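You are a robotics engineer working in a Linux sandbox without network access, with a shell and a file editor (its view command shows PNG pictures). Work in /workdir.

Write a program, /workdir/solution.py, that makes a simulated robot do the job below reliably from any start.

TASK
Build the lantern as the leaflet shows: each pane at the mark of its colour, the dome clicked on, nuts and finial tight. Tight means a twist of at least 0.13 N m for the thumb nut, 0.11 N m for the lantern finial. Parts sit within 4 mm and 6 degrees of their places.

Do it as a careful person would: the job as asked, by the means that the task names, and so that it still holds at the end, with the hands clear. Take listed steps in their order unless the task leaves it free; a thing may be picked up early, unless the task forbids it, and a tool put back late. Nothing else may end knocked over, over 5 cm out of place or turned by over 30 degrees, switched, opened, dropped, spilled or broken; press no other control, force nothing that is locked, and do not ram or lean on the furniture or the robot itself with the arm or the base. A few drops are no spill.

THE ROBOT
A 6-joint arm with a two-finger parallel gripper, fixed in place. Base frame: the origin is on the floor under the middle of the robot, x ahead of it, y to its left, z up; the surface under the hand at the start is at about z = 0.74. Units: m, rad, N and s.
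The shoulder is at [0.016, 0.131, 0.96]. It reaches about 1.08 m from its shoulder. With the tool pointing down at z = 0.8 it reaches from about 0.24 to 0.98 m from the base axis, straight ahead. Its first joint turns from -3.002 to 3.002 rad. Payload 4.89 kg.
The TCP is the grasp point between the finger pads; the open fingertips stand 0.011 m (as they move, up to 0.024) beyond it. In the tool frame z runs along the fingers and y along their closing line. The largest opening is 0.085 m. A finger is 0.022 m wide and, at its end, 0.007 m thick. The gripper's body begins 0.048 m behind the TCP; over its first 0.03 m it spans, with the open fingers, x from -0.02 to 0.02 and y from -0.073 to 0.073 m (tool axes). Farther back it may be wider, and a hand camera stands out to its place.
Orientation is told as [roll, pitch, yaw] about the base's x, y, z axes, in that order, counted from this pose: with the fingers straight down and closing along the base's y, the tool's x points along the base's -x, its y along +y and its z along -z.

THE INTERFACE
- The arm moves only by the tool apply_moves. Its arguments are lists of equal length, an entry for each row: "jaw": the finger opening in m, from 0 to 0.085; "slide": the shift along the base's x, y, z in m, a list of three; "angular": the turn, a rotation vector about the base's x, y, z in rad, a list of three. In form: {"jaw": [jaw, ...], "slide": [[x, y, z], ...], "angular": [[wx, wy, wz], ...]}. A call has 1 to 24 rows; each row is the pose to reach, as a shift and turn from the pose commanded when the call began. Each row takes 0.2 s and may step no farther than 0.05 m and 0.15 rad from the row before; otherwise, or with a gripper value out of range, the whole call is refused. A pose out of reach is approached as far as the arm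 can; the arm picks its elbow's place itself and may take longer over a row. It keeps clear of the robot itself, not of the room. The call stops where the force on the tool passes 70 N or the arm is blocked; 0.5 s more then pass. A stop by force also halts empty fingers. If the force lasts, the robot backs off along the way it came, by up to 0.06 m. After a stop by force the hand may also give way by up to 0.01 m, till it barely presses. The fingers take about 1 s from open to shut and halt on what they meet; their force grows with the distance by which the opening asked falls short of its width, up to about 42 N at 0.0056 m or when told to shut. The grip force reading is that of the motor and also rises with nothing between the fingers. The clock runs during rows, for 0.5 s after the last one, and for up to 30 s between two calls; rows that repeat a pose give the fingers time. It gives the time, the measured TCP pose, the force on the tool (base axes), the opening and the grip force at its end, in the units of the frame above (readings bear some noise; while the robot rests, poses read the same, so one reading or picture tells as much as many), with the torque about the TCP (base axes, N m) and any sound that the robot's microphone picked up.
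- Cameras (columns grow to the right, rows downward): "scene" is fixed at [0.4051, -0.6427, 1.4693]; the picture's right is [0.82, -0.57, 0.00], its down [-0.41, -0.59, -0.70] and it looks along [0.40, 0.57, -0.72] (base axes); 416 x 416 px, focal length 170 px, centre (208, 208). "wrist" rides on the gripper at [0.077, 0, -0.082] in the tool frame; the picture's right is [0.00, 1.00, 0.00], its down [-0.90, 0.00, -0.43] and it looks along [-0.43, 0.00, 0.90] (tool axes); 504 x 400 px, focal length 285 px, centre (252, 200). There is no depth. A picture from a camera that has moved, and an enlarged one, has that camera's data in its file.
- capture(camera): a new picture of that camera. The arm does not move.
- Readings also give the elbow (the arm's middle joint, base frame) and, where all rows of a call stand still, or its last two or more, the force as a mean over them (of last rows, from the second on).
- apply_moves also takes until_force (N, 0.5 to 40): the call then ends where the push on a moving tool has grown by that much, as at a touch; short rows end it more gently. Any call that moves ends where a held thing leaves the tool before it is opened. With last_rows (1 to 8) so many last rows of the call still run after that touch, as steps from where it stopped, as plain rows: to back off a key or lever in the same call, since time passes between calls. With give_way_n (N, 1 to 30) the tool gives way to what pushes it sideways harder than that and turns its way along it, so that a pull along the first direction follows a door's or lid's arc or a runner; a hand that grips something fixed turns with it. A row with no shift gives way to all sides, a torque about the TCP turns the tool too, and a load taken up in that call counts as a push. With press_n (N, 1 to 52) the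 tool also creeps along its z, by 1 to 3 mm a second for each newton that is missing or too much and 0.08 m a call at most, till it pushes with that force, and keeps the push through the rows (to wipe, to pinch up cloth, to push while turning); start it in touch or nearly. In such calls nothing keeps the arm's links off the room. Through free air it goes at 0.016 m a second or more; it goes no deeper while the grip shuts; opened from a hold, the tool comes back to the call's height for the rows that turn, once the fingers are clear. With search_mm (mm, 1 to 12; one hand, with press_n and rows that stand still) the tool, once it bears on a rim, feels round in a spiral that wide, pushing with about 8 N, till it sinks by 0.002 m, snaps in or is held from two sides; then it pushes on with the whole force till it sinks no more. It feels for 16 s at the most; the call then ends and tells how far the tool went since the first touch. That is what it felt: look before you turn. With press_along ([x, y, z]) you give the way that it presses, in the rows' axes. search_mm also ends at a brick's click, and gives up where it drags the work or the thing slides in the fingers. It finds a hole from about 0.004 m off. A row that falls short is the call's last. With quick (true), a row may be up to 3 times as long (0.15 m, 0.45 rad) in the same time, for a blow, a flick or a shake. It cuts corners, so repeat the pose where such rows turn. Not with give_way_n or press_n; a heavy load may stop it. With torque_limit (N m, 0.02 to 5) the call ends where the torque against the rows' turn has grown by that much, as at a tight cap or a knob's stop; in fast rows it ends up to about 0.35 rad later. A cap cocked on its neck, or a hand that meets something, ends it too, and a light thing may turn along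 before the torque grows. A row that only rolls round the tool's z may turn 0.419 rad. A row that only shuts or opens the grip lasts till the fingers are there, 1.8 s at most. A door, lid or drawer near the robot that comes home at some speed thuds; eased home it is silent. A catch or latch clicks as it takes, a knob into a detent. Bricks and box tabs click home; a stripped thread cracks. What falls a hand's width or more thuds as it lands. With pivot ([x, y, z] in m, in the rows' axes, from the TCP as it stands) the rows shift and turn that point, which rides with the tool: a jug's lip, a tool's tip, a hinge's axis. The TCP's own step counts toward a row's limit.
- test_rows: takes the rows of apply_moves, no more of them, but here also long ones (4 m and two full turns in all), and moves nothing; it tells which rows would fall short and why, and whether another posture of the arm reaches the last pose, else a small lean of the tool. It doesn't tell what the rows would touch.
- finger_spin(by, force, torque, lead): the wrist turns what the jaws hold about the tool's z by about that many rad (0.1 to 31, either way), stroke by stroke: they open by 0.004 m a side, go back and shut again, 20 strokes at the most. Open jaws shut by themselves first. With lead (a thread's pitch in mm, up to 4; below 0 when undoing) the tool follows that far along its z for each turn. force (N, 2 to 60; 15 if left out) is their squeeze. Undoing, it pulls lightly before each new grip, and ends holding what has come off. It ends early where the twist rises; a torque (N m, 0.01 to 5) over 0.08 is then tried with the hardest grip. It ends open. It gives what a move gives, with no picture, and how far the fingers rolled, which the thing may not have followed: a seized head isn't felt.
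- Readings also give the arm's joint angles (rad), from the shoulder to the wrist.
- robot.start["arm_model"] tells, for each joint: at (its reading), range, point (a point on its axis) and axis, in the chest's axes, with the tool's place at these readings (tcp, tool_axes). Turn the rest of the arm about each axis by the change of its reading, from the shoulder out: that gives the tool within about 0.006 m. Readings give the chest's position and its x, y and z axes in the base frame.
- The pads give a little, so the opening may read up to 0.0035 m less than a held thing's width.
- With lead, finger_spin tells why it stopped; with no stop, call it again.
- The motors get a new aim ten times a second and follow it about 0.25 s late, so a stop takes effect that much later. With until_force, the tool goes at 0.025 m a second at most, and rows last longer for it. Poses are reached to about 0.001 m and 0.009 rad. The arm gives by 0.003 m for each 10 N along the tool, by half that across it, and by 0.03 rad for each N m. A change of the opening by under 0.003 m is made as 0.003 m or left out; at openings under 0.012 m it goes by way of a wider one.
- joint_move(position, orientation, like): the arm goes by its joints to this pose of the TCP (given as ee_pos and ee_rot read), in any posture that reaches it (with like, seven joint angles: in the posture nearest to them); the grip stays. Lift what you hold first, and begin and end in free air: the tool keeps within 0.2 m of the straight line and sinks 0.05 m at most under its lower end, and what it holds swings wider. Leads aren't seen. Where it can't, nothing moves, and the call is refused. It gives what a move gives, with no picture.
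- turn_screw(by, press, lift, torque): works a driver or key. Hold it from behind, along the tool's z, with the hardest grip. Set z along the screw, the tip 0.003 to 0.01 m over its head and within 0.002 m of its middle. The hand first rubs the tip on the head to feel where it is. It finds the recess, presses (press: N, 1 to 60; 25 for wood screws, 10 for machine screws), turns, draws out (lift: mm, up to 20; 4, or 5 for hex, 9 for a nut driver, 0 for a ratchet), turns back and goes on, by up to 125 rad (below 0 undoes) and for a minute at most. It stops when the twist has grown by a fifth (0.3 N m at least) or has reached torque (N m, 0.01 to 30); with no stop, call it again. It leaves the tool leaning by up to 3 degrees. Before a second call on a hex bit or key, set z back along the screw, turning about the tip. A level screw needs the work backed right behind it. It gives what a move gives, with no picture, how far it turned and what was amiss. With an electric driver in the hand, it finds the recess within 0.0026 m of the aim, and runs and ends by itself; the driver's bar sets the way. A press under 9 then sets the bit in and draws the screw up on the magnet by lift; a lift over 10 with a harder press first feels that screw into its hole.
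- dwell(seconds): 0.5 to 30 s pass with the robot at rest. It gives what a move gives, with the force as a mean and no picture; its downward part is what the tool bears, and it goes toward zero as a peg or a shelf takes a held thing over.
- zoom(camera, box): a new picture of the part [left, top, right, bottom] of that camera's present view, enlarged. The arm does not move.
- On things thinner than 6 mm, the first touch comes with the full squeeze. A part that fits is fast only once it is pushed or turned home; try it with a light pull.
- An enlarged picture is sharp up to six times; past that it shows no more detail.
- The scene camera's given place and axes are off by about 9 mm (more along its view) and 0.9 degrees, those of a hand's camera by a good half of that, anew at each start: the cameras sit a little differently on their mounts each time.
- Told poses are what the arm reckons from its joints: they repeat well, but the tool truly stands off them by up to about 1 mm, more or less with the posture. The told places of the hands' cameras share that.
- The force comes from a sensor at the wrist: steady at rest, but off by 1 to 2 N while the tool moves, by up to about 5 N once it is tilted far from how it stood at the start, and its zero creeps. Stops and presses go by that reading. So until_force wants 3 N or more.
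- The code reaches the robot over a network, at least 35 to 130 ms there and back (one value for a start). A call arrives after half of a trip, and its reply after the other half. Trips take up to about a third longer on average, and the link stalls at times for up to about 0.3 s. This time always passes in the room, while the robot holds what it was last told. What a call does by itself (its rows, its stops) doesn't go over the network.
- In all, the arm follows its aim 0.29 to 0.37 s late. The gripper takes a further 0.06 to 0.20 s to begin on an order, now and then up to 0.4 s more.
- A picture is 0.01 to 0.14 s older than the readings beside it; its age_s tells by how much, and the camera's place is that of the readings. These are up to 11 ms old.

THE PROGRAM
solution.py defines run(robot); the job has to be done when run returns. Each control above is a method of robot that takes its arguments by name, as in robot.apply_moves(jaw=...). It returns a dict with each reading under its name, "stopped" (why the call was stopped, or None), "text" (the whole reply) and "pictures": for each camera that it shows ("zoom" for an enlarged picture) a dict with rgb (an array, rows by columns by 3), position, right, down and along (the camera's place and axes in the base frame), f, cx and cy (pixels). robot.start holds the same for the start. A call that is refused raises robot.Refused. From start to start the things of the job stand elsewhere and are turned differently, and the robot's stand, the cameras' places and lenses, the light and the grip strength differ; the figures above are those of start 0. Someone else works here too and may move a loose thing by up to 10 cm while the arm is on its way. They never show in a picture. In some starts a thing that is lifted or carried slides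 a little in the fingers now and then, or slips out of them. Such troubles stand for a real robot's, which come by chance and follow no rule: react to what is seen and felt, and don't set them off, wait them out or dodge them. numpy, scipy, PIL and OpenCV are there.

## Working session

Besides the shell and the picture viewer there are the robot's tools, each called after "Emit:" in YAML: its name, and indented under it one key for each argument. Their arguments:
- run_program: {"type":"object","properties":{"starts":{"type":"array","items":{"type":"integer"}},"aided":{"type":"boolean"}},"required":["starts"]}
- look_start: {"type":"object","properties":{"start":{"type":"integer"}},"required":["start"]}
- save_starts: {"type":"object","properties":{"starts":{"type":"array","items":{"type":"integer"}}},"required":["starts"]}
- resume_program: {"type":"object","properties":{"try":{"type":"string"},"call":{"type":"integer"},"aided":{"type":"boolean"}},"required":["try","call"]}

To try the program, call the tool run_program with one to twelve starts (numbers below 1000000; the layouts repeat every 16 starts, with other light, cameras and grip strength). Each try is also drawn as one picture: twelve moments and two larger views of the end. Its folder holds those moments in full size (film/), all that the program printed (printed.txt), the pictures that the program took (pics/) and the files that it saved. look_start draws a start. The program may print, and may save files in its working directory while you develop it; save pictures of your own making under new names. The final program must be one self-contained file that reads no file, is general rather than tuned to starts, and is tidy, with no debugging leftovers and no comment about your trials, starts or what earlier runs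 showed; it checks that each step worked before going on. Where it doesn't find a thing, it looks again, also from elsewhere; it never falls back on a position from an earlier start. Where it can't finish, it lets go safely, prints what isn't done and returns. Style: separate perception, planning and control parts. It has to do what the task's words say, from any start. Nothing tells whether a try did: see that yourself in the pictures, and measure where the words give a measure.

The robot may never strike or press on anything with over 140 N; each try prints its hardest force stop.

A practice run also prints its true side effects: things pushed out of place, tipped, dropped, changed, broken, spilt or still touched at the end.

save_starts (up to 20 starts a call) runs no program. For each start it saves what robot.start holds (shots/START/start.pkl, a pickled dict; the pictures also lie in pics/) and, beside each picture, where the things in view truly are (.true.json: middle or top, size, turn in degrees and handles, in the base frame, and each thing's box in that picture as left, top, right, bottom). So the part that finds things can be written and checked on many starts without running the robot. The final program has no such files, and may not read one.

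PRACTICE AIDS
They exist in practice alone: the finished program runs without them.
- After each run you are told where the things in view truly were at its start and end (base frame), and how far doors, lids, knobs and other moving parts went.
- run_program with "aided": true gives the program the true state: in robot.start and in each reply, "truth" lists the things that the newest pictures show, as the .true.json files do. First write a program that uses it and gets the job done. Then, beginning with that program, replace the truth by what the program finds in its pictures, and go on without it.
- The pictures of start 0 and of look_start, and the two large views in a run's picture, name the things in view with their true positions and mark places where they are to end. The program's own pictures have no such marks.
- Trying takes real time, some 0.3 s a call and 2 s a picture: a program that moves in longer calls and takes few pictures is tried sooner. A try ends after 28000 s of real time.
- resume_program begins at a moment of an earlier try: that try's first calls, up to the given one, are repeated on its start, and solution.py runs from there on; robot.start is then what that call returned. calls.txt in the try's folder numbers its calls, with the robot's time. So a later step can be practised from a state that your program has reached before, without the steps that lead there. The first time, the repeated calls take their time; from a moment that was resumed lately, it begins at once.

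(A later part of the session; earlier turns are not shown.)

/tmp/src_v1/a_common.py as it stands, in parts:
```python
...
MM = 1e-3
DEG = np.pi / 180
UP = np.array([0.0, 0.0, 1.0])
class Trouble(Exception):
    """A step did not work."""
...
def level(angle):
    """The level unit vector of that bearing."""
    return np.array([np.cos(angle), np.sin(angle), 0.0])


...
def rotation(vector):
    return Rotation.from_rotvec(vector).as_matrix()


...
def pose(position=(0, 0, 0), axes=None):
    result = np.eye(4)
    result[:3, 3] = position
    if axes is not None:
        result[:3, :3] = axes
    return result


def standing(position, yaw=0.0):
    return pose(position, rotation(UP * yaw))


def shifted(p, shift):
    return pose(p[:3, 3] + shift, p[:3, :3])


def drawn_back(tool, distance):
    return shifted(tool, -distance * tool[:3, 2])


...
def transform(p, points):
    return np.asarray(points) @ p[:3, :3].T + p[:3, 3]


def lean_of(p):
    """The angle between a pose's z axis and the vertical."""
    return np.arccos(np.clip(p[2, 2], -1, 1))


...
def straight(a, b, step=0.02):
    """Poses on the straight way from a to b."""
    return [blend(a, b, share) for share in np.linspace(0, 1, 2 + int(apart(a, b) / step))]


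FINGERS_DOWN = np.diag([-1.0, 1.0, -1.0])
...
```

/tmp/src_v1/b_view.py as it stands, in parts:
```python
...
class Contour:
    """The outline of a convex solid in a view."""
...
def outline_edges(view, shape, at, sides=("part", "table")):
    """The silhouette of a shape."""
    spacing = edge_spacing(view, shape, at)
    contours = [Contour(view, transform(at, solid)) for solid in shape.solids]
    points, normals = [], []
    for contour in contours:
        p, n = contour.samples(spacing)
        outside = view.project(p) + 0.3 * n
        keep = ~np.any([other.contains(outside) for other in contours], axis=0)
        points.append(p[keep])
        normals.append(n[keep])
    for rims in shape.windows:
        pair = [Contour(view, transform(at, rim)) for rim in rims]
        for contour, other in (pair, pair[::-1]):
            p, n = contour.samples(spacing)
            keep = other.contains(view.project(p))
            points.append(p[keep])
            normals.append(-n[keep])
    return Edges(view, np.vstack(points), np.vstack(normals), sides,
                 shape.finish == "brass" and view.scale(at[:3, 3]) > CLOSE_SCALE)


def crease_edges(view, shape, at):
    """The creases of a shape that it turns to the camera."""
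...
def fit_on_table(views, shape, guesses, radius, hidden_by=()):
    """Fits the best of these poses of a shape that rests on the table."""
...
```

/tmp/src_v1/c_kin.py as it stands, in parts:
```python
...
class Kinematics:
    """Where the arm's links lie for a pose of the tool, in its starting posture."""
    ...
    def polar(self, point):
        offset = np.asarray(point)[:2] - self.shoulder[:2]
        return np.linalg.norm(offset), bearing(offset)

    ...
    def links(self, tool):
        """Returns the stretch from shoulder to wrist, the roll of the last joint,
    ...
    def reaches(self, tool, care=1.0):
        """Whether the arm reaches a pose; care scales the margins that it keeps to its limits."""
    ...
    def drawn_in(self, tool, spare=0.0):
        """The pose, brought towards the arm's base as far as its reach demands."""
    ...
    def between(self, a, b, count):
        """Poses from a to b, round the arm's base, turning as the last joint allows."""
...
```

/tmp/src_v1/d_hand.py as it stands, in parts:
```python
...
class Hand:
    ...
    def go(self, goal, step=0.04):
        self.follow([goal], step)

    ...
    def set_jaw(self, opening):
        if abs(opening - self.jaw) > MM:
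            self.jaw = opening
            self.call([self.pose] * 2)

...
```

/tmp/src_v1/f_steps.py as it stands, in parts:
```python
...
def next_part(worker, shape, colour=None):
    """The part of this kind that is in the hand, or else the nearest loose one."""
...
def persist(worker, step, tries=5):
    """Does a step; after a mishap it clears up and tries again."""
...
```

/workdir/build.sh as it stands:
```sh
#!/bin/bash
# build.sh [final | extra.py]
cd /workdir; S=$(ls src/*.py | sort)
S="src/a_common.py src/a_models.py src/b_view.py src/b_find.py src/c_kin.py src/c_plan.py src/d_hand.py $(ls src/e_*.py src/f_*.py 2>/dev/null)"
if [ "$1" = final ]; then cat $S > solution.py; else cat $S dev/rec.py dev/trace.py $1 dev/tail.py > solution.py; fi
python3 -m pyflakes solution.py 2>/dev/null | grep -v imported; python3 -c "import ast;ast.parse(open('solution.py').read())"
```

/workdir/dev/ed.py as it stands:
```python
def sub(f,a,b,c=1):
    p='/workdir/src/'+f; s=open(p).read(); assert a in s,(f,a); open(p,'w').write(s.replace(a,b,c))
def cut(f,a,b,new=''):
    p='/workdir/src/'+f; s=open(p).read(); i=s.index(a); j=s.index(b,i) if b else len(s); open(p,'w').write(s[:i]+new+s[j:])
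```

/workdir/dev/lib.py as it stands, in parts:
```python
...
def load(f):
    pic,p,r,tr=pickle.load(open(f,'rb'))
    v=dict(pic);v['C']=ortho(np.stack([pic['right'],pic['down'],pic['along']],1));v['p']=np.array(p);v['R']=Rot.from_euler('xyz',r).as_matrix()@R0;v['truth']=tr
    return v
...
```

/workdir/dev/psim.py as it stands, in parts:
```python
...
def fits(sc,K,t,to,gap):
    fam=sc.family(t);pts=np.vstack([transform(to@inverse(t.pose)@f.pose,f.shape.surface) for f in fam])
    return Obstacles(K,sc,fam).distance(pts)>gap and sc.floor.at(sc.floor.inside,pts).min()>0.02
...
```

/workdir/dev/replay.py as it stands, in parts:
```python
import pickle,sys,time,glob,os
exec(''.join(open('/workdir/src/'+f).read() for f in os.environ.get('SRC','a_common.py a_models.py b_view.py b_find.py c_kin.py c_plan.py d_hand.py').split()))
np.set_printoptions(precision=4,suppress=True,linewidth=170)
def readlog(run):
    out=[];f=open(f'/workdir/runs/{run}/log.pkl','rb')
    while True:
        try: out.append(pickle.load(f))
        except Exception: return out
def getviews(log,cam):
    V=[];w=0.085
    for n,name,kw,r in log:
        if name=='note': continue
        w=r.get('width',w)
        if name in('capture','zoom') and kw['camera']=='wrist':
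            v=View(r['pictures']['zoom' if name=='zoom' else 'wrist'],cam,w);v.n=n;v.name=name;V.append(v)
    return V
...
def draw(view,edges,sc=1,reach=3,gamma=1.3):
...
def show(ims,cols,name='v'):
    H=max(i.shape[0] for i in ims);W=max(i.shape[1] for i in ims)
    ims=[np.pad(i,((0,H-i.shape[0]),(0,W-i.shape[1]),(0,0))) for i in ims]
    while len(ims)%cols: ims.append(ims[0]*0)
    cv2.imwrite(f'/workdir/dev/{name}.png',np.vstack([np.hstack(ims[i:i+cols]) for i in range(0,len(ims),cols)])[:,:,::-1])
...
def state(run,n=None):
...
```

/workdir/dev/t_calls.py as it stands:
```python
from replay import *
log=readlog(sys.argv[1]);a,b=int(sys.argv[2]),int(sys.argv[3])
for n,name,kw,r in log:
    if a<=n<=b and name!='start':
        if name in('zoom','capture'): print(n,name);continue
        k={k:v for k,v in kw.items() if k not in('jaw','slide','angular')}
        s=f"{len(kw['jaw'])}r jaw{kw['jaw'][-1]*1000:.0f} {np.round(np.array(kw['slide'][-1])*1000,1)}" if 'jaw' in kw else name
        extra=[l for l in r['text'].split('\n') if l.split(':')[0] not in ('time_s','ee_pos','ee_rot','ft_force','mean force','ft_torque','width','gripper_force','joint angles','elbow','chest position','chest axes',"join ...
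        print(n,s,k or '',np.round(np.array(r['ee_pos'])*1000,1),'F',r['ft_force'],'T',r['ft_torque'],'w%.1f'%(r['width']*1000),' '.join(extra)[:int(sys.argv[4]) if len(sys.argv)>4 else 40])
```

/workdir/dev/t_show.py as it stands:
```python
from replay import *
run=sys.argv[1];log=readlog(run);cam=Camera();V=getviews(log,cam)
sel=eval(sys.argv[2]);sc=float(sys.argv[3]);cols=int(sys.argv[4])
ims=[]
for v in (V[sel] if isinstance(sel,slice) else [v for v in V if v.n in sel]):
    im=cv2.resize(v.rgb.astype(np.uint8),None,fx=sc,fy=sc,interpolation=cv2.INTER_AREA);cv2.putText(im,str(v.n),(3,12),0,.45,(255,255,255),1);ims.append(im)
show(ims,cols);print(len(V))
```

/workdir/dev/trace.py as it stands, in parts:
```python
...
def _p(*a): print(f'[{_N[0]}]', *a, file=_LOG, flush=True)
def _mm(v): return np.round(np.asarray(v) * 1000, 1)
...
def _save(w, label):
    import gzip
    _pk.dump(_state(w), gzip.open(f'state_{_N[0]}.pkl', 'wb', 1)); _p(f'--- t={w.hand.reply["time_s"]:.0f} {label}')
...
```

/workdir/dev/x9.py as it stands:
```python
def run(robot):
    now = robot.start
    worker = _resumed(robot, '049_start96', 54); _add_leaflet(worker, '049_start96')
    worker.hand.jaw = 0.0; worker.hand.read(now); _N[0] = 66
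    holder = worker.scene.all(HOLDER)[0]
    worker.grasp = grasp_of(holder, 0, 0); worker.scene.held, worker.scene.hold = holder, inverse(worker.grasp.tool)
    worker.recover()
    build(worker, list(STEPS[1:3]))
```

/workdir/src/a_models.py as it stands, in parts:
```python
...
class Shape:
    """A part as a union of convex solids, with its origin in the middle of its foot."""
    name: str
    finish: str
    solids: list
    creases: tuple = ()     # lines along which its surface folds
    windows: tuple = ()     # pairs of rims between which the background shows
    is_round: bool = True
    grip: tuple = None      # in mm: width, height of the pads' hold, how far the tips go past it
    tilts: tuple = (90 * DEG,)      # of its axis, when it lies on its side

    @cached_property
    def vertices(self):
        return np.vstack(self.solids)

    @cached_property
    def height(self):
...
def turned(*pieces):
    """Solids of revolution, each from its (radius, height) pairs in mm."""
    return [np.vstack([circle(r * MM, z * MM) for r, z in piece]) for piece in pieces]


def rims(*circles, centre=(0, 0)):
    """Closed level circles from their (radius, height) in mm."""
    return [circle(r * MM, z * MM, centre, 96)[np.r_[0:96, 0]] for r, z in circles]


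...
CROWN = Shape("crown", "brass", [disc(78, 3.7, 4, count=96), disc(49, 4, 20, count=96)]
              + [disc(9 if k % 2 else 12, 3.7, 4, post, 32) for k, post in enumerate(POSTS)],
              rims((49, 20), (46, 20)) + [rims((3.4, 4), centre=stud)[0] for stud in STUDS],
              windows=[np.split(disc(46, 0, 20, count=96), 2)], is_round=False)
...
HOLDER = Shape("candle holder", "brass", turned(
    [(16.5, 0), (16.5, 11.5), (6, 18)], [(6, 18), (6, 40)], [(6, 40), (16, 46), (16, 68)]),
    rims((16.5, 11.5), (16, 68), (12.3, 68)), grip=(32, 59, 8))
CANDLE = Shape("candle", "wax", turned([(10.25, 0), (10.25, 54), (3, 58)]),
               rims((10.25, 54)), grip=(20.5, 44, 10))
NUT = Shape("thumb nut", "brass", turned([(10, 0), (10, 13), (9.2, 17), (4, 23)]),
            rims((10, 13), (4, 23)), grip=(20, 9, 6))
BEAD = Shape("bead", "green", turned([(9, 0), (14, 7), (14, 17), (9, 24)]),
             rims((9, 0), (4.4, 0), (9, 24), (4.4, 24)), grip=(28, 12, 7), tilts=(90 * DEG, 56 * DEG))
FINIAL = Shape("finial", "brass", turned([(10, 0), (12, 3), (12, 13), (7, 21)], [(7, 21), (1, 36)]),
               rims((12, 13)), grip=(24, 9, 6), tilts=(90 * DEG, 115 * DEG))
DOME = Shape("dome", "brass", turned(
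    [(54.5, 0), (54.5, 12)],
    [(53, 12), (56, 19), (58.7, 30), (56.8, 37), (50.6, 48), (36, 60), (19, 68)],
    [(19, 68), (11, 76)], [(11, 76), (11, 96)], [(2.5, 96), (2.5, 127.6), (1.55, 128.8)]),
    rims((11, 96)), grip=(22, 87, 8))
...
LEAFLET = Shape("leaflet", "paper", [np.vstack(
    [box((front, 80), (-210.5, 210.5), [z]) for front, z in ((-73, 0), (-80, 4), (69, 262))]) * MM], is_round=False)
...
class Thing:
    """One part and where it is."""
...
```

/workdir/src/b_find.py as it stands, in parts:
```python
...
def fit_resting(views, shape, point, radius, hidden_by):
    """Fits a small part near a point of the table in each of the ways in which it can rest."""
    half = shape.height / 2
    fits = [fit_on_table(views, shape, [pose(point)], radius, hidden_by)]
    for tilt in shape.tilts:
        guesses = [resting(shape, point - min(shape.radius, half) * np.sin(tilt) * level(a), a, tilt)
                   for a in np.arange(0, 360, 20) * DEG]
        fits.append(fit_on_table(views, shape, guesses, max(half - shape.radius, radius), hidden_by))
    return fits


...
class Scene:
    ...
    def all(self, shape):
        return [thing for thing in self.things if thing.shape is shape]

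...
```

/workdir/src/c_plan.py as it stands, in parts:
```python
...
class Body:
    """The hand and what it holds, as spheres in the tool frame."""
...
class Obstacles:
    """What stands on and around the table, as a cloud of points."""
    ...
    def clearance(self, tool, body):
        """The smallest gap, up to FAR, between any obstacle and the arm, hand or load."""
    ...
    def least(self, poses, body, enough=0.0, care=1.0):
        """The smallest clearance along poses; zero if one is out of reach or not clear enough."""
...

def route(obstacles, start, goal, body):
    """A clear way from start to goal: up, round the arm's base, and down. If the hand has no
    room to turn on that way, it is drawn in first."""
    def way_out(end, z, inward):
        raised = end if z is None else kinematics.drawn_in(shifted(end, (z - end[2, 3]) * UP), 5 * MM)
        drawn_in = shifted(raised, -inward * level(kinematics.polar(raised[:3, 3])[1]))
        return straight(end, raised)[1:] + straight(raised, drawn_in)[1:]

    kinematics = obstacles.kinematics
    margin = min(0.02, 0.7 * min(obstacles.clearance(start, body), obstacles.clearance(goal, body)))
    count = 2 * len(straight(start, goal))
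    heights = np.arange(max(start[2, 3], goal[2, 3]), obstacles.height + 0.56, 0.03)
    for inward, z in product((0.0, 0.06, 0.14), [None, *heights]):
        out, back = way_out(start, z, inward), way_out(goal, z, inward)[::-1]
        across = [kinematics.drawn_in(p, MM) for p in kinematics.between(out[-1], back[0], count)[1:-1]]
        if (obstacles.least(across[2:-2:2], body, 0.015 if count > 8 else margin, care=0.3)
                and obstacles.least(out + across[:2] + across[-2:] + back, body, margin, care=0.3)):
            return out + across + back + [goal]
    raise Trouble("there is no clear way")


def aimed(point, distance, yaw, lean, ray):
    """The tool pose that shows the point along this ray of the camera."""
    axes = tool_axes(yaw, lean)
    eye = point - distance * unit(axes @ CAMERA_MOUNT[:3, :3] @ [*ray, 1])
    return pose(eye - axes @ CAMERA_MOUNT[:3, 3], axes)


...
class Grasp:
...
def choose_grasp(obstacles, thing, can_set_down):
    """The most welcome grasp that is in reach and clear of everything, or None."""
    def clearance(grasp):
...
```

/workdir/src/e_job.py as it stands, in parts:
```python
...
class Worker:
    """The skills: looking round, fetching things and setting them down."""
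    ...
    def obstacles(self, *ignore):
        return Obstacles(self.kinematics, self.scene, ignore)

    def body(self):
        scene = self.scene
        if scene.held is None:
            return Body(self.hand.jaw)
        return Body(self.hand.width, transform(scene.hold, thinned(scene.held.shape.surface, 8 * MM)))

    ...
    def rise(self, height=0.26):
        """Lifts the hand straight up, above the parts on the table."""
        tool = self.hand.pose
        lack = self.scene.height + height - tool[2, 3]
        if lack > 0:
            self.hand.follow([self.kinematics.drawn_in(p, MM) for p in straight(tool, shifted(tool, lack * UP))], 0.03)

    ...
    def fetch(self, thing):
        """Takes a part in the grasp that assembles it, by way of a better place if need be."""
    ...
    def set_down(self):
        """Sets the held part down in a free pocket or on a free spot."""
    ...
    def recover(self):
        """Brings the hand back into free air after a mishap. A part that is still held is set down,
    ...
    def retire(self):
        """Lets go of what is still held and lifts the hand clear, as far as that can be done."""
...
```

```bash
cd /workdir; cut -c1-200 runs/050_start96/trace.txt; cd dev; python3 t_calls.py 050_start96 60 82 120 | cut -c1-200;  python3 t_show.py 050_start96 "slice(0,9)" 0.8 4
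```

```text
[69]   refit candle holder [-0.7 -0.7  0. ] r[0. 0. 0.] 0.05 26
[69]   shows candle holder False
[71]   refit candle holder [ 6.5 -0.6  0. ] r[0. 0. 0.] 0.02 8
[71]   shows candle holder False
[71]   SEARCH candle holder
[78]   STRAYS ['candle', 'candle holder']
[78]   found candle holder [0.875 0.377 0.756] upright False
[78] --- t=141 [(1, 'candle holder')]
[78]   grasp candle holder [0.875 0.377 0.756] lean 60 w 32
[79] TROUBLE there is no clear way
[79]   grasp candle holder [0.875 0.377 0.756] lean 60 w 32
[79] TROUBLE there is no clear way
[79]   grasp candle holder [0.875 0.377 0.756] lean 60 w 32
[79] TROUBLE there is no clear way
[79]   grasp candle holder [0.875 0.377 0.756] lean 60 w 32
[79] TROUBLE there is no clear way
[79]   grasp candle holder [0.875 0.377 0.756] lean 60 w 32
[79] TROUBLE there is no clear way
[79] Traceback (most recent call last):
  File "solution.py", line 2743, in run
  File "solution.py", line 2740, in run
  File "solution.py", line 2614, in build
  File "solution.py", line 2671, in f
  File "solution.py", line 2605, in persist
  File "solution.py", line 2512, in fit_holder
  File "solution.py", line 2238, in fetch
  File "solution.py", line 2168, in pick_up
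  File "solution.py", line 2141, in reach_for
  File "solution.py", line 1933, in travel
  File "solution.py", line 1488, in route
<run_path>.Trouble: there is no clear way

67 5r jaw0 [-11.1  -4.6  51.5]  [ 863.3  337.  1000.3] F [-0.3, 0.1, -0.3] T [-0.03, -0.02, 0.03] w0.0 
68 7r jaw0 [ 41.1  25.  -68.6]  [904.1 362.6 931.8] F [-0.3, -0.2, 0.6] T [0.0, -0.02, 0.03] w0.0 
69 zoom
70 17r jaw0 [-30.   10.9  -1.9]  [874.2 373.5 929.5] F [-2.2, 0.3, 0.2] T [-0.03, -0.3, 0.09] w0.0 
71 zoom
72 6r jaw0 [-1.2 -0.5 70.5]  [ 873.2  372.6 1000.3] F [-2.0, 0.7, 0.1] T [-0.1, -0.27, 0.07] w0.0 
73 19r jaw0 [-29.9 -83.6 131.3]  [ 843.3  288.9 1131.6] F [-0.4, -0.6, -0.3] T [0.06, -0.07, 0.01] w0.0 
74 zoom
75 10r jaw0 [-28.8  38.1  -0.1]  [ 814.6  327.2 1131.9] F [0.1, -0.6, 0.5] T [0.07, 0.0, 0.02] w0.0 
76 zoom
77 10r jaw0 [-68.1  93.8 -26.8]  [ 746.6  420.8 1104.8] F [-2.7, 0.1, 1.0] T [0.0, -0.31, 0.06] w0.0 
78 zoom
79 2r jaw50 [0. 0. 0.]  [ 746.3  420.9 1104.8] F [-2.2, 0.5, 0.5] T [-0.06, -0.29, 0.03] w50.6 
5
```

```bash
cd /workdir/dev; cat > t35.py <<'EOF'
from replay import *
run='050_start96'; log=readlog(run); cam,sc=state(run,78); K=Kinematics(log[0][3])
r=[e for e in log if e[1]=='apply_moves'][-1][3]
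start=pose(r['ee_pos'],Rotation.from_euler("xyz", r["ee_rot"]).as_matrix() @ FINGERS_DOWN)
t=sc.all(HOLDER)[0]; g=choose_grasp(Obstacles(K,sc,[t]),t,lambda g:True); goal=drawn_back(t.pose@g.tool,g.approach); O=Obstacles(K,sc); B=Body(g.opening)
print(goal, K.links(goal)[:2], O.clearance(goal,B), O.clearance(start,B))
for z in np.arange(0,0.35,0.03):
    p=K.drawn_in(shifted(goal,z*UP),5*MM); print('%.2f'%z,p[:3,3],K.reaches(p,0.3),'%.4f'%O.clearance(p,B),'%.2f'%K.links(p)[1])
EOF
python3 t35.py
```

```text
[[ 0.1657 -0.9249  0.3422  0.8378]
 [-0.8574 -0.3065 -0.4133  0.4557]
 [ 0.4872 -0.225  -0.8438  0.8057]
 [ 0.      0.      0.      1.    ]] (np.float64(0.7813513686842125), np.float64(1.3368986647532155)) 0.005554723241229451 0.04
0.00 [0.8378 0.4557 0.8057] True 0.0056 1.34
0.03 [0.8378 0.4557 0.8357] True 0.0054 1.34
0.06 [0.8378 0.4557 0.8657] True 0.0167 1.34
0.09 [0.8378 0.4557 0.8957] True 0.0358 1.34
0.12 [0.8378 0.4557 0.9257] True 0.0400 1.34
0.15 [0.8378 0.4557 0.9557] True 0.0400 1.34
0.18 [0.8354 0.4543 0.9857] True 0.0400 1.34
0.21 [0.8275 0.4496 1.0157] True 0.0400 1.34
0.24 [0.8186 0.4444 1.0457] True 0.0400 1.34
0.27 [0.8085 0.4385 1.0757] True 0.0400 1.34
0.30 [0.7971 0.4318 1.1057] True 0.0400 1.34
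0.33 [0.7845 0.4244 1.1357] True 0.0400 1.34
```

```bash
cd /workdir/dev; python3 - <<'EOF'
from ed import *
cut('c_plan.py','def route(','def aimed','''def route(obstacles, start, goal, body):
    """A clear way from start to goal: up, round the arm's base, and down. If the hand has no
    room to turn on that way, it is drawn in first; if it has none to rise, it backs out first."""
    def way_out(end, back, z, inward):
        free = drawn_back(end, back)
        raised = free if z is None else kinematics.drawn_in(shifted(free, max(z - free[2, 3], 0) * UP), 5 * MM)
        drawn_in = shifted(raised, -inward * level(kinematics.polar(raised[:3, 3])[1]))
        return [p for a, b in ((end, free), (free, raised), (raised, drawn_in)) for p in straight(a, b)[1:]]

    kinematics = obstacles.kinematics
    room = min(obstacles.clearance(start, body), obstacles.clearance(goal, body))
    count = 2 * len(straight(start, goal))
    heights = np.arange(max(start[2, 3], goal[2, 3]), obstacles.height + 0.56, 0.03)
    for (back, share), inward, z in product(((0, 0.7), (0.06, 0.7), (0, 0.4)), (0.0, 0.06, 0.14), [None, *heights]):
        margin = min(0.02, share * room)
        out, home = way_out(start, back, z, inward), way_out(goal, back, z, inward)[::-1]
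        across = [kinematics.drawn_in(p, MM) for p in kinematics.between(out[-1], home[0], count)[1:-1]]
        if (obstacles.least(across[2:-2:2], body, 0.015 if count > 8 else margin, care=0.3)
                and obstacles.least(out + across[:2] + across[-2:] + home, body, margin, care=0.3)):
            return out + across + home + [goal]
    raise Trouble("there is no clear way")


''')
EOF
cat >> t35.py <<'EOF'
t=time.time(); R=route(O,start,goal,B); print(time.time()-t); print(np.array([np.r_[p[:3,3],O.clearance(p,B)] for p in R[-14:]]))
EOF
python3 t35.py | tail -15; cd ..; ./build.sh dev/x9.py
```

```text
0.6252868175506592
[[0.7986 0.471  0.9186 0.0386]
 [0.8009 0.4722 0.9109 0.0345]
 [0.8033 0.4734 0.9031 0.0316]
 [0.8056 0.4746 0.8953 0.0302]
 [0.8079 0.4757 0.8875 0.0287]
 [0.8103 0.4769 0.8797 0.0284]
 [0.8126 0.4781 0.8719 0.0298]
 [0.815  0.4793 0.8641 0.0266]
 [0.8173 0.4805 0.8563 0.0222]
 [0.8173 0.4805 0.8563 0.0222]
 [0.8173 0.4805 0.8563 0.0222]
 [0.8242 0.4722 0.8395 0.0114]
 [0.831  0.464  0.8226 0.0068]
 [0.8378 0.4557 0.8057 0.0056]]
```

Emit:
resume_program:
  try: "049_start96"
  call: 66

```text
start 96: the program ran to its end; ended at 418 s after 135 calls; force stops 0; side effects: none; picture: runs/051_start96/film.png
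truly, at the start (base frame, m): lantern cage middle [0.722, 0.36, 0.807], turned -88.0 degrees; lantern pane middle [0.506, 0.696, 0.798], turned 11.0 degrees; lantern pane middle [0.52, 0.626, 0.798], turned 11.0 degrees; lantern pane middle [0.533, 0.555, 0.798], turned 11.0 degrees; lantern pane middle [0.547, 0.484, 0.798], turned 11.0 degrees; lantern pane middle [0.78, 0.747, 0.798], turned 21.0 degrees; lantern pane middle [0.806, 0.68, 0.798], turned 21.0 degrees; lantern pane middle [0.833, 0.613, 0.798], turned 21.0 degrees; lantern pane middle [0.859, 0.546, 0.798], turned 21.0 degrees; candle holder middle [0.892, 0.349, 0.774], turned 17.0 degrees; short candle middle [0.875, 0.405, 0.769], turned -165.0 degrees; lantern crown middle [0.452, 0.228, 0.75], turned 19.0 degrees; lantern bead middle [0.633, -0.043, 0.752], turned -38.0 degrees; thumb nut middle [0.564, 0.049, 0.751], turned 30.0 degrees; thumb nut middle [0.606, -0.144, 0.751], turned -13.0 degrees; thumb nut middle [0.733, -0.006, 0.751], turned 25.0 degrees
truly, at the end (base frame, m): lantern cage middle [0.722, 0.36, 0.807], turned -88.0 degrees; lantern pane middle [0.78, 0.747, 0.798], turned 21.0 degrees; lantern pane middle [0.806, 0.68, 0.798], turned 21.0 degrees; lantern pane middle [0.833, 0.613, 0.798], turned 21.0 degrees; lantern pane middle [0.859, 0.546, 0.798], turned 21.0 degrees; short candle middle [0.416, 0.392, 0.75], turned -177.0 degrees; lantern crown middle [0.452, 0.228, 0.75], turned 19.0 degrees; pane holder middle [0.526, 0.59, 0.755], turned -79.0 degrees
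exception
```

```bash
cd /workdir; cut -c1-200 runs/051_start96/trace.txt | tail -70
```

```text
[118]   grasp candle [0.413 0.421 0.75 ] lean 45 w 20
[118]   grasp candle [0.413 0.421 0.75 ] lean 45 w 20
[118]   grasp candle [0.413 0.421 0.75 ] lean 45 w 20
[118]   grasp candle [0.413 0.421 0.75 ] lean 45 w 20
[118]   grasp candle [0.928 0.49  0.75 ] lean 90 w 58
[121]   refit candle [ 1.7 -1.7  0. ] r[ 0.   0.  -0.2] 0.75 116
[127]   hold candle [-0.3 -0.2  0. ] r[0. 0. 0.] 0.72 226 w57.9
[128]   grasp candle [0.413 0.421 0.75 ] lean 45 w 20
[128]   grasp candle [0.413 0.421 0.75 ] lean 45 w 20
[128]   grasp candle [0.413 0.421 0.75 ] lean 45 w 20
[128]   grasp candle [0.413 0.421 0.75 ] lean 45 w 20
[131]   hold candle [-0.1 -0.   0.2] r[-0. -0.  0.] 0.69 217 w57.9
[135]   lower 0.6 [-1.  -0.1  1.4]
[137]   grasp candle [0.413 0.421 0.75 ] lean 45 w 20
[140]   refit candle [  2.9 -59.3   0. ] r[  0.   -0.  179.9] 0.88 164
[140]   grasp candle [0.416 0.362 0.75 ] lean 45 w 20
[143]   refit candle [-2.  57.1  0. ] r[  0.    0.  179.9] 0.89 166
[143]   grasp candle [0.414 0.419 0.75 ] lean 45 w 20
[146]   refit candle [  2.  -57.1   0. ] r[   0.    -0.  -179.9] 0.90 168
[146]   grasp candle [0.416 0.362 0.75 ] lean 45 w 20
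[149]   refit candle [-2.  57.6  0. ] r[  0.    0.  179.9] 0.90 168
[149] TROUBLE the candle does not stay put
[150]   grasp candle [0.414 0.42  0.75 ] lean 45 w 20
[153]   refit candle [  2.1 -57.6   0. ] r[  -0.    -0.  -179.9] 0.93 174
[153]   grasp candle [0.416 0.362 0.75 ] lean 45 w 20
[156]   refit candle [-1.9 57.2  0. ] r[ -0.    0.  179.9] 0.90 166
[156]   grasp candle [0.415 0.419 0.75 ] lean 45 w 20
[159]   refit candle [  1.9 -57.4   0. ] r[   0.    -0.  -179.9] 0.84 157
[159]   grasp candle [0.416 0.362 0.75 ] lean 45 w 20
[162]   refit candle [-2.  57.6  0. ] r[  0.    0.  179.9] 0.89 167
[162] TROUBLE the candle does not stay put
[163]   grasp candle [0.414 0.419 0.75 ] lean 45 w 20
[166]   refit candle [  2.  -57.7   0. ] r[  -0.    -0.  -179.9] 0.84 156
[166]   grasp candle [0.416 0.362 0.75 ] lean 45 w 20
[169]   refit candle [-1.8 57.7  0. ] r[  0.    0.  179.9] 0.89 164
[169]   grasp candle [0.415 0.419 0.75 ] lean 45 w 20
[172]   refit candle [  1.8 -57.5   0. ] r[  -0.     0.  -179.9] 0.90 168
[172]   grasp candle [0.416 0.362 0.75 ] lean 45 w 20
[175]   refit candle [-2.  57.8  0. ] r[  0.   -0.  179.9] 0.89 167
[175] TROUBLE the candle does not stay put
[176]   grasp candle [0.414 0.42  0.75 ] lean 45 w 20
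[179]   refit candle [  2.  -57.7   0. ] r[  -0.     0.  -179.9] 0.89 165
[179]   grasp candle [0.416 0.362 0.75 ] lean 45 w 20
[182]   refit candle [-1.9 57.6  0. ] r[  0.   -0.  179.9] 0.90 167
[182]   grasp candle [0.414 0.42  0.75 ] lean 45 w 20
[185]   refit candle [  1.9 -57.7   0. ] r[  -0.    -0.  -179.9] 0.89 166
[185]   grasp candle [0.416 0.362 0.75 ] lean 45 w 20
[188]   refit candle [-1.9 57.4  0. ] r[ -0.    0.  179.9] 0.89 166
[188] TROUBLE the candle does not stay put
[189]   grasp candle [0.414 0.419 0.75 ] lean 45 w 20
[192]   refit candle [  1.9 -57.3   0. ] r[   0.    -0.  -179.9] 0.86 160
[192]   grasp candle [0.416 0.362 0.75 ] lean 45 w 20
[195]   refit candle [-1.9 57.4  0. ] r[  0.    0.  179.9] 0.90 168
[195]   grasp candle [0.414 0.419 0.75 ] lean 45 w 20
[198]   refit candle [  1.9 -57.2   0. ] r[  -0.    -0.  -179.9] 0.94 174
[198]   grasp candle [0.416 0.362 0.75 ] lean 45 w 20
[201]   refit candle [-1.7 57.   0. ] r[  0.    0.  179.9] 0.90 167
[201] TROUBLE the candle does not stay put
[201] Traceback (most recent call last):
  File "solution.py", line 2745, in run
  File "solution.py", line 2742, in run
  File "solution.py", line 2616, in build
  File "solution.py", line 2673, in f
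  File "solution.py", line 2607, in persist
  File "solution.py", line 2522, in fit_candle
  File "solution.py", line 2240, in fetch
  File "solution.py", line 2170, in pick_up
  File "solution.py", line 2152, in reach_for
<run_path>.Trouble: the candle does not stay put
```

```bash
cd /workdir/dev; cat > t36.py <<'EOF'
from replay import *
run='051_start96'; log=readlog(run); cam,sc=state('049_start96',54); V={v.n:v for v in getviews(log,cam)}
f=open(f'../runs/{run}/fits.pkl','rb'); F={}
while True:
    try: n,name,p,c=pickle.load(f); F[n]=p
    except Exception: break
ims=[]
for n in (121,140,143):
    v=V[n]; ims.append(cv2.resize(v.rgb,None,fx=1,fy=1))
for n in (121,140,143):
    v=V[n]; ims.append(draw(v,[outline_edges(v,CANDLE,F[n]),crease_edges(v,CANDLE,F[n])]))
show(ims,3)
EOF
python3 t36.py
```

```text
(no output)
```

View /workdir/dev/v.png

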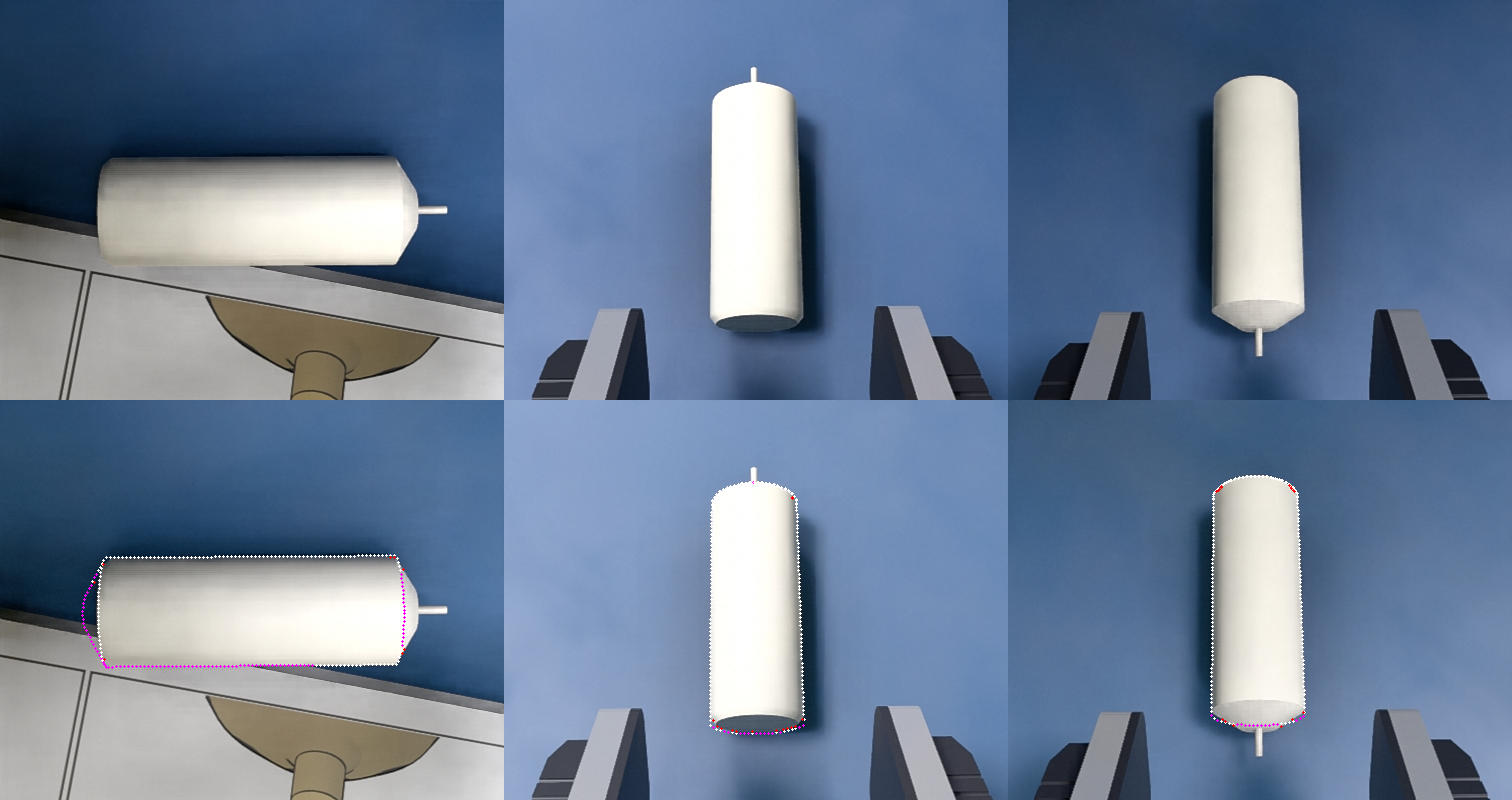

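```bash
cd /workdir/dev; python3 - <<'EOF'
from ed import *
sub('a_models.py','''    windows: tuple = ()     # pairs of rims between which the background shows
''','''    windows: tuple = ()     # pairs of rims between which the background shows
    trim: tuple = ()        # solids that show in its outline but give way to a touch
''')
sub('a_models.py','''CANDLE = Shape("candle", "wax", turned([(10.25, 0), (10.25, 54), (3, 58)]),
               rims((10.25, 54)), grip=(20.5, 44, 10))''','''CANDLE = Shape("candle", "wax", turned([(9.1, 0), (10.2, 1.6), (10.2, 54), (3, 58)]),
               rims((10.2, 54)), trim=turned([(0.75, 58), (0.75, 63.6)]), grip=(20.5, 44, 10))''')
sub('b_view.py','''    contours = [Contour(view, transform(at, solid)) for solid in shape.solids]''','''    contours = [Contour(view, transform(at, solid)) for solid in [*shape.solids, *shape.trim]]''')
sub('b_find.py','''        fits.append(fit_on_table(views, shape, guesses, max(half - shape.radius, radius), hidden_by))
''','''        fit = fit_on_table(views, shape, guesses, max(half - shape.radius, radius), hidden_by)
        middle = Thing(shape, fit.pose).middle
        end_for_end = standing(middle, np.pi) @ pose(-middle) @ fit.pose
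        fits += [fit, fit_on_table(views, shape, [end_for_end], 5 * MM, hidden_by)]
''')
EOF
cat > t36.py <<'EOF'
from replay import *
run='051_start96'; log=readlog(run); cam,sc=state(run,78); V={v.n:v for v in getviews(log,cam)}
f=open(f'../runs/{run}/fits.pkl','rb'); F={}
while True:
    try: n,name,p,c=pickle.load(f); F[n]=p
    except Exception: break
ims=[]; L=sc.all(LEAFLET)[0].solids
for ns,m in (([121],121),([140],140),([143],143),([146],146),([149],149),([74,76,78],121)):
    vs=[V[n] for n in ns]; b=np.r_[Thing(CANDLE,F[m]).middle[:2],sc.height]
    fits=fit_resting(vs,CANDLE,b,0.008,L); print(ns,[('%.2f %d'%(f.share,f.count),f.pose[:2,2].round(1)) for f in fits])
    p=max(fits,key=lambda f:f.share).pose; v=vs[0]
    ims.append(draw(v,[outline_edges(v,CANDLE,p),crease_edges(v,CANDLE,p)]))
show(ims[:3],3)
EOF
python3 t36.py
```

```text
[121] [('0.17 12', array([0., 0.])), ('0.77 127', array([ 0.2, -1. ])), ('0.98 177', array([-0.2,  1. ]))]
[140] [('0.32 68', array([0., 0.])), ('0.75 153', array([ 0.1, -1. ])), ('0.92 174', array([-0.1,  1. ]))]
[143] [('0.33 70', array([0., 0.])), ('0.88 168', array([ 0.1, -1. ])), ('0.99 202', array([-0.1,  1. ]))]
[146] [('0.32 69', array([0., 0.])), ('0.76 154', array([ 0.1, -1. ])), ('0.94 179', array([-0.1,  1. ]))]
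[149] [('0.33 72', array([0., 0.])), ('0.89 170', array([ 0.1, -1. ])), ('1.00 203', array([-0.1,  1. ]))]
[74, 76, 78] [('0.20 19', array([0., 0.])), ('0.83 151', array([ 0.2, -1. ])), ('0.94 176', array([-0.2,  1. ]))]
```

View /workdir/dev/v.png

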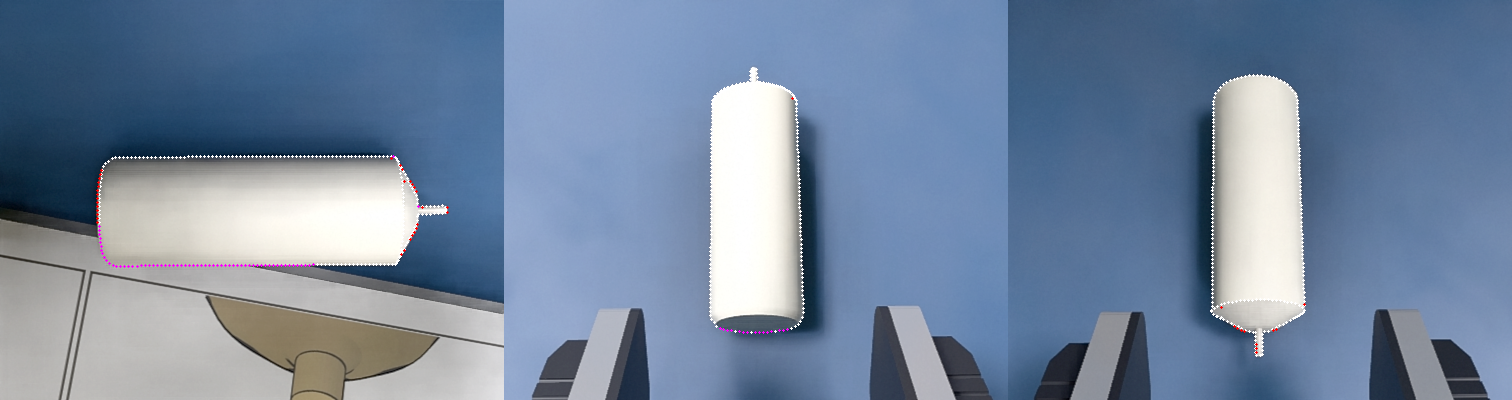

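```bash
cd /workdir; grep -A12 -B6 "slipped" runs/032_start55/trace.txt runs/023_start27/trace.txt | grep -E "grasp|found|slipped" | cut -c1-150; cat > dev/x10.py <<'EOF'
import zlib as _z
def _true_near(th):
    key = {'candle': 'short candle'}.get(th.shape.name, th.shape.name)
    c = [t for t in _T.get('now', []) if t['name'].endswith(key)]
    return [(t['centre'], t['tilt']) for t in sorted(c, key=lambda t: np.linalg.norm(t['centre'] - th.middle))[:1]]
def _drop(w, rnd, wild):
    hand = w.hand
    up = shifted(hand.pose, np.r_[rnd.normal(0, 0.008, 2), rnd.uniform(0.05, 0.12)])
    up = w.kinematics.drawn_in(pose(up[:3, 3], rotation(np.r_[rnd.normal(0, wild, 2), 0]) @ up[:3, :3]), 3 * MM)
    if not w.obstacles().least([up], w.body(), 0.004): up = w.kinematics.drawn_in(shifted(hand.pose, 0.1 * UP), 3 * MM)
    hand.go(up, 0.03)
    hand.set_jaw(hand.width + 0.012); hand.go(w.kinematics.drawn_in(shifted(hand.pose, 0.03 * UP), 3 * MM)); hand.set_jaw(0.0)
def run(robot):
    w = Worker(robot); persist(w, Worker.get_bearings, 3); sc = w.scene
    rnd = np.random.default_rng(_z.crc32(robot.start['pictures']['scene']['rgb'].tobytes()))
    for shape in _ORDER:
        def take(w):
            t = next_part(w, shape); w.fetch(t); return t
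        try:
            t = persist(w, take, 3); before = t.middle
            _save(w, f'drop {shape.name}'); _drop(w, rnd, 0.05 if shape in (DOME, CROWN) else 0.25)
            try: w.recover()
            except Trouble: pass
            _p('  DROPPED', t, 'moved', _mm(t.middle - before), 'lean', round(lean_of(t.pose) / DEG))
            _save(w, 'again')
            def again(w):
                u = t if t in sc.things else next_part(w, shape); w.fetch(u); _p('  TRUEHELD', _true_near(u)); w.set_down(); w.rise()
            persist(w, again, 4); _p('RECOVERED', shape.name)
        except (Trouble, robot.Refused) as e:
            _p('FAILED', shape.name, e); _save(w, 'failed')
            try: w.retire()
            except Exception: pass
_ORDER = [HOLDER, CANDLE, NUT, BEAD, FINIAL, NUT, DOME, CROWN]
EOF
./build.sh dev/x10.py
```

```text
runs/032_start55/trace.txt-[163]   grasp red pane [0.596 0.369 0.748] lean 0 w 4
runs/032_start55/trace.txt:[173] TROUBLE a part slipped out of the fingers
runs/032_start55/trace.txt-[177]   grasp red pane [0.596 0.369 0.748] lean 0 w 4
runs/032_start55/trace.txt-[199]   grasp blue pane [0.734 0.472 0.748] lean 0 w 4
runs/032_start55/trace.txt-[307]   grasp thumb nut [ 0.48 -0.29  0.74] lean 0 w 20
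runs/032_start55/trace.txt:[319] TROUBLE a part slipped out of the fingers
runs/032_start55/trace.txt-[332]   found thumb nut [ 0.537 -0.24   0.75 ] upright False
runs/032_start55/trace.txt-[332]   grasp thumb nut [ 0.537 -0.24   0.75 ] lean 45 w 20
runs/032_start55/trace.txt-[371]   grasp thumb nut [ 0.524 -0.373  0.74 ] lean 0 w 20
runs/032_start55/trace.txt:[383] TROUBLE a part slipped out of the fingers
runs/032_start55/trace.txt-[396]   found thumb nut [ 0.513 -0.362  0.75 ] upright False
runs/032_start55/trace.txt-[396]   grasp thumb nut [ 0.513 -0.362  0.75 ] lean 45 w 20
runs/023_start27/trace.txt-[413]   grasp thumb nut [ 0.714 -0.108  0.739] lean 0 w 20
runs/023_start27/trace.txt:[425] TROUBLE a part slipped out of the fingers
runs/023_start27/trace.txt-[433]   found thumb nut [ 0.77  -0.006  0.739] upright True
runs/023_start27/trace.txt-[433]   grasp thumb nut [ 0.77  -0.006  0.739] lean 0 w 20
runs/023_start27/trace.txt-[452]   grasp dome [0.721 0.168 0.739] lean 0 w 22
```

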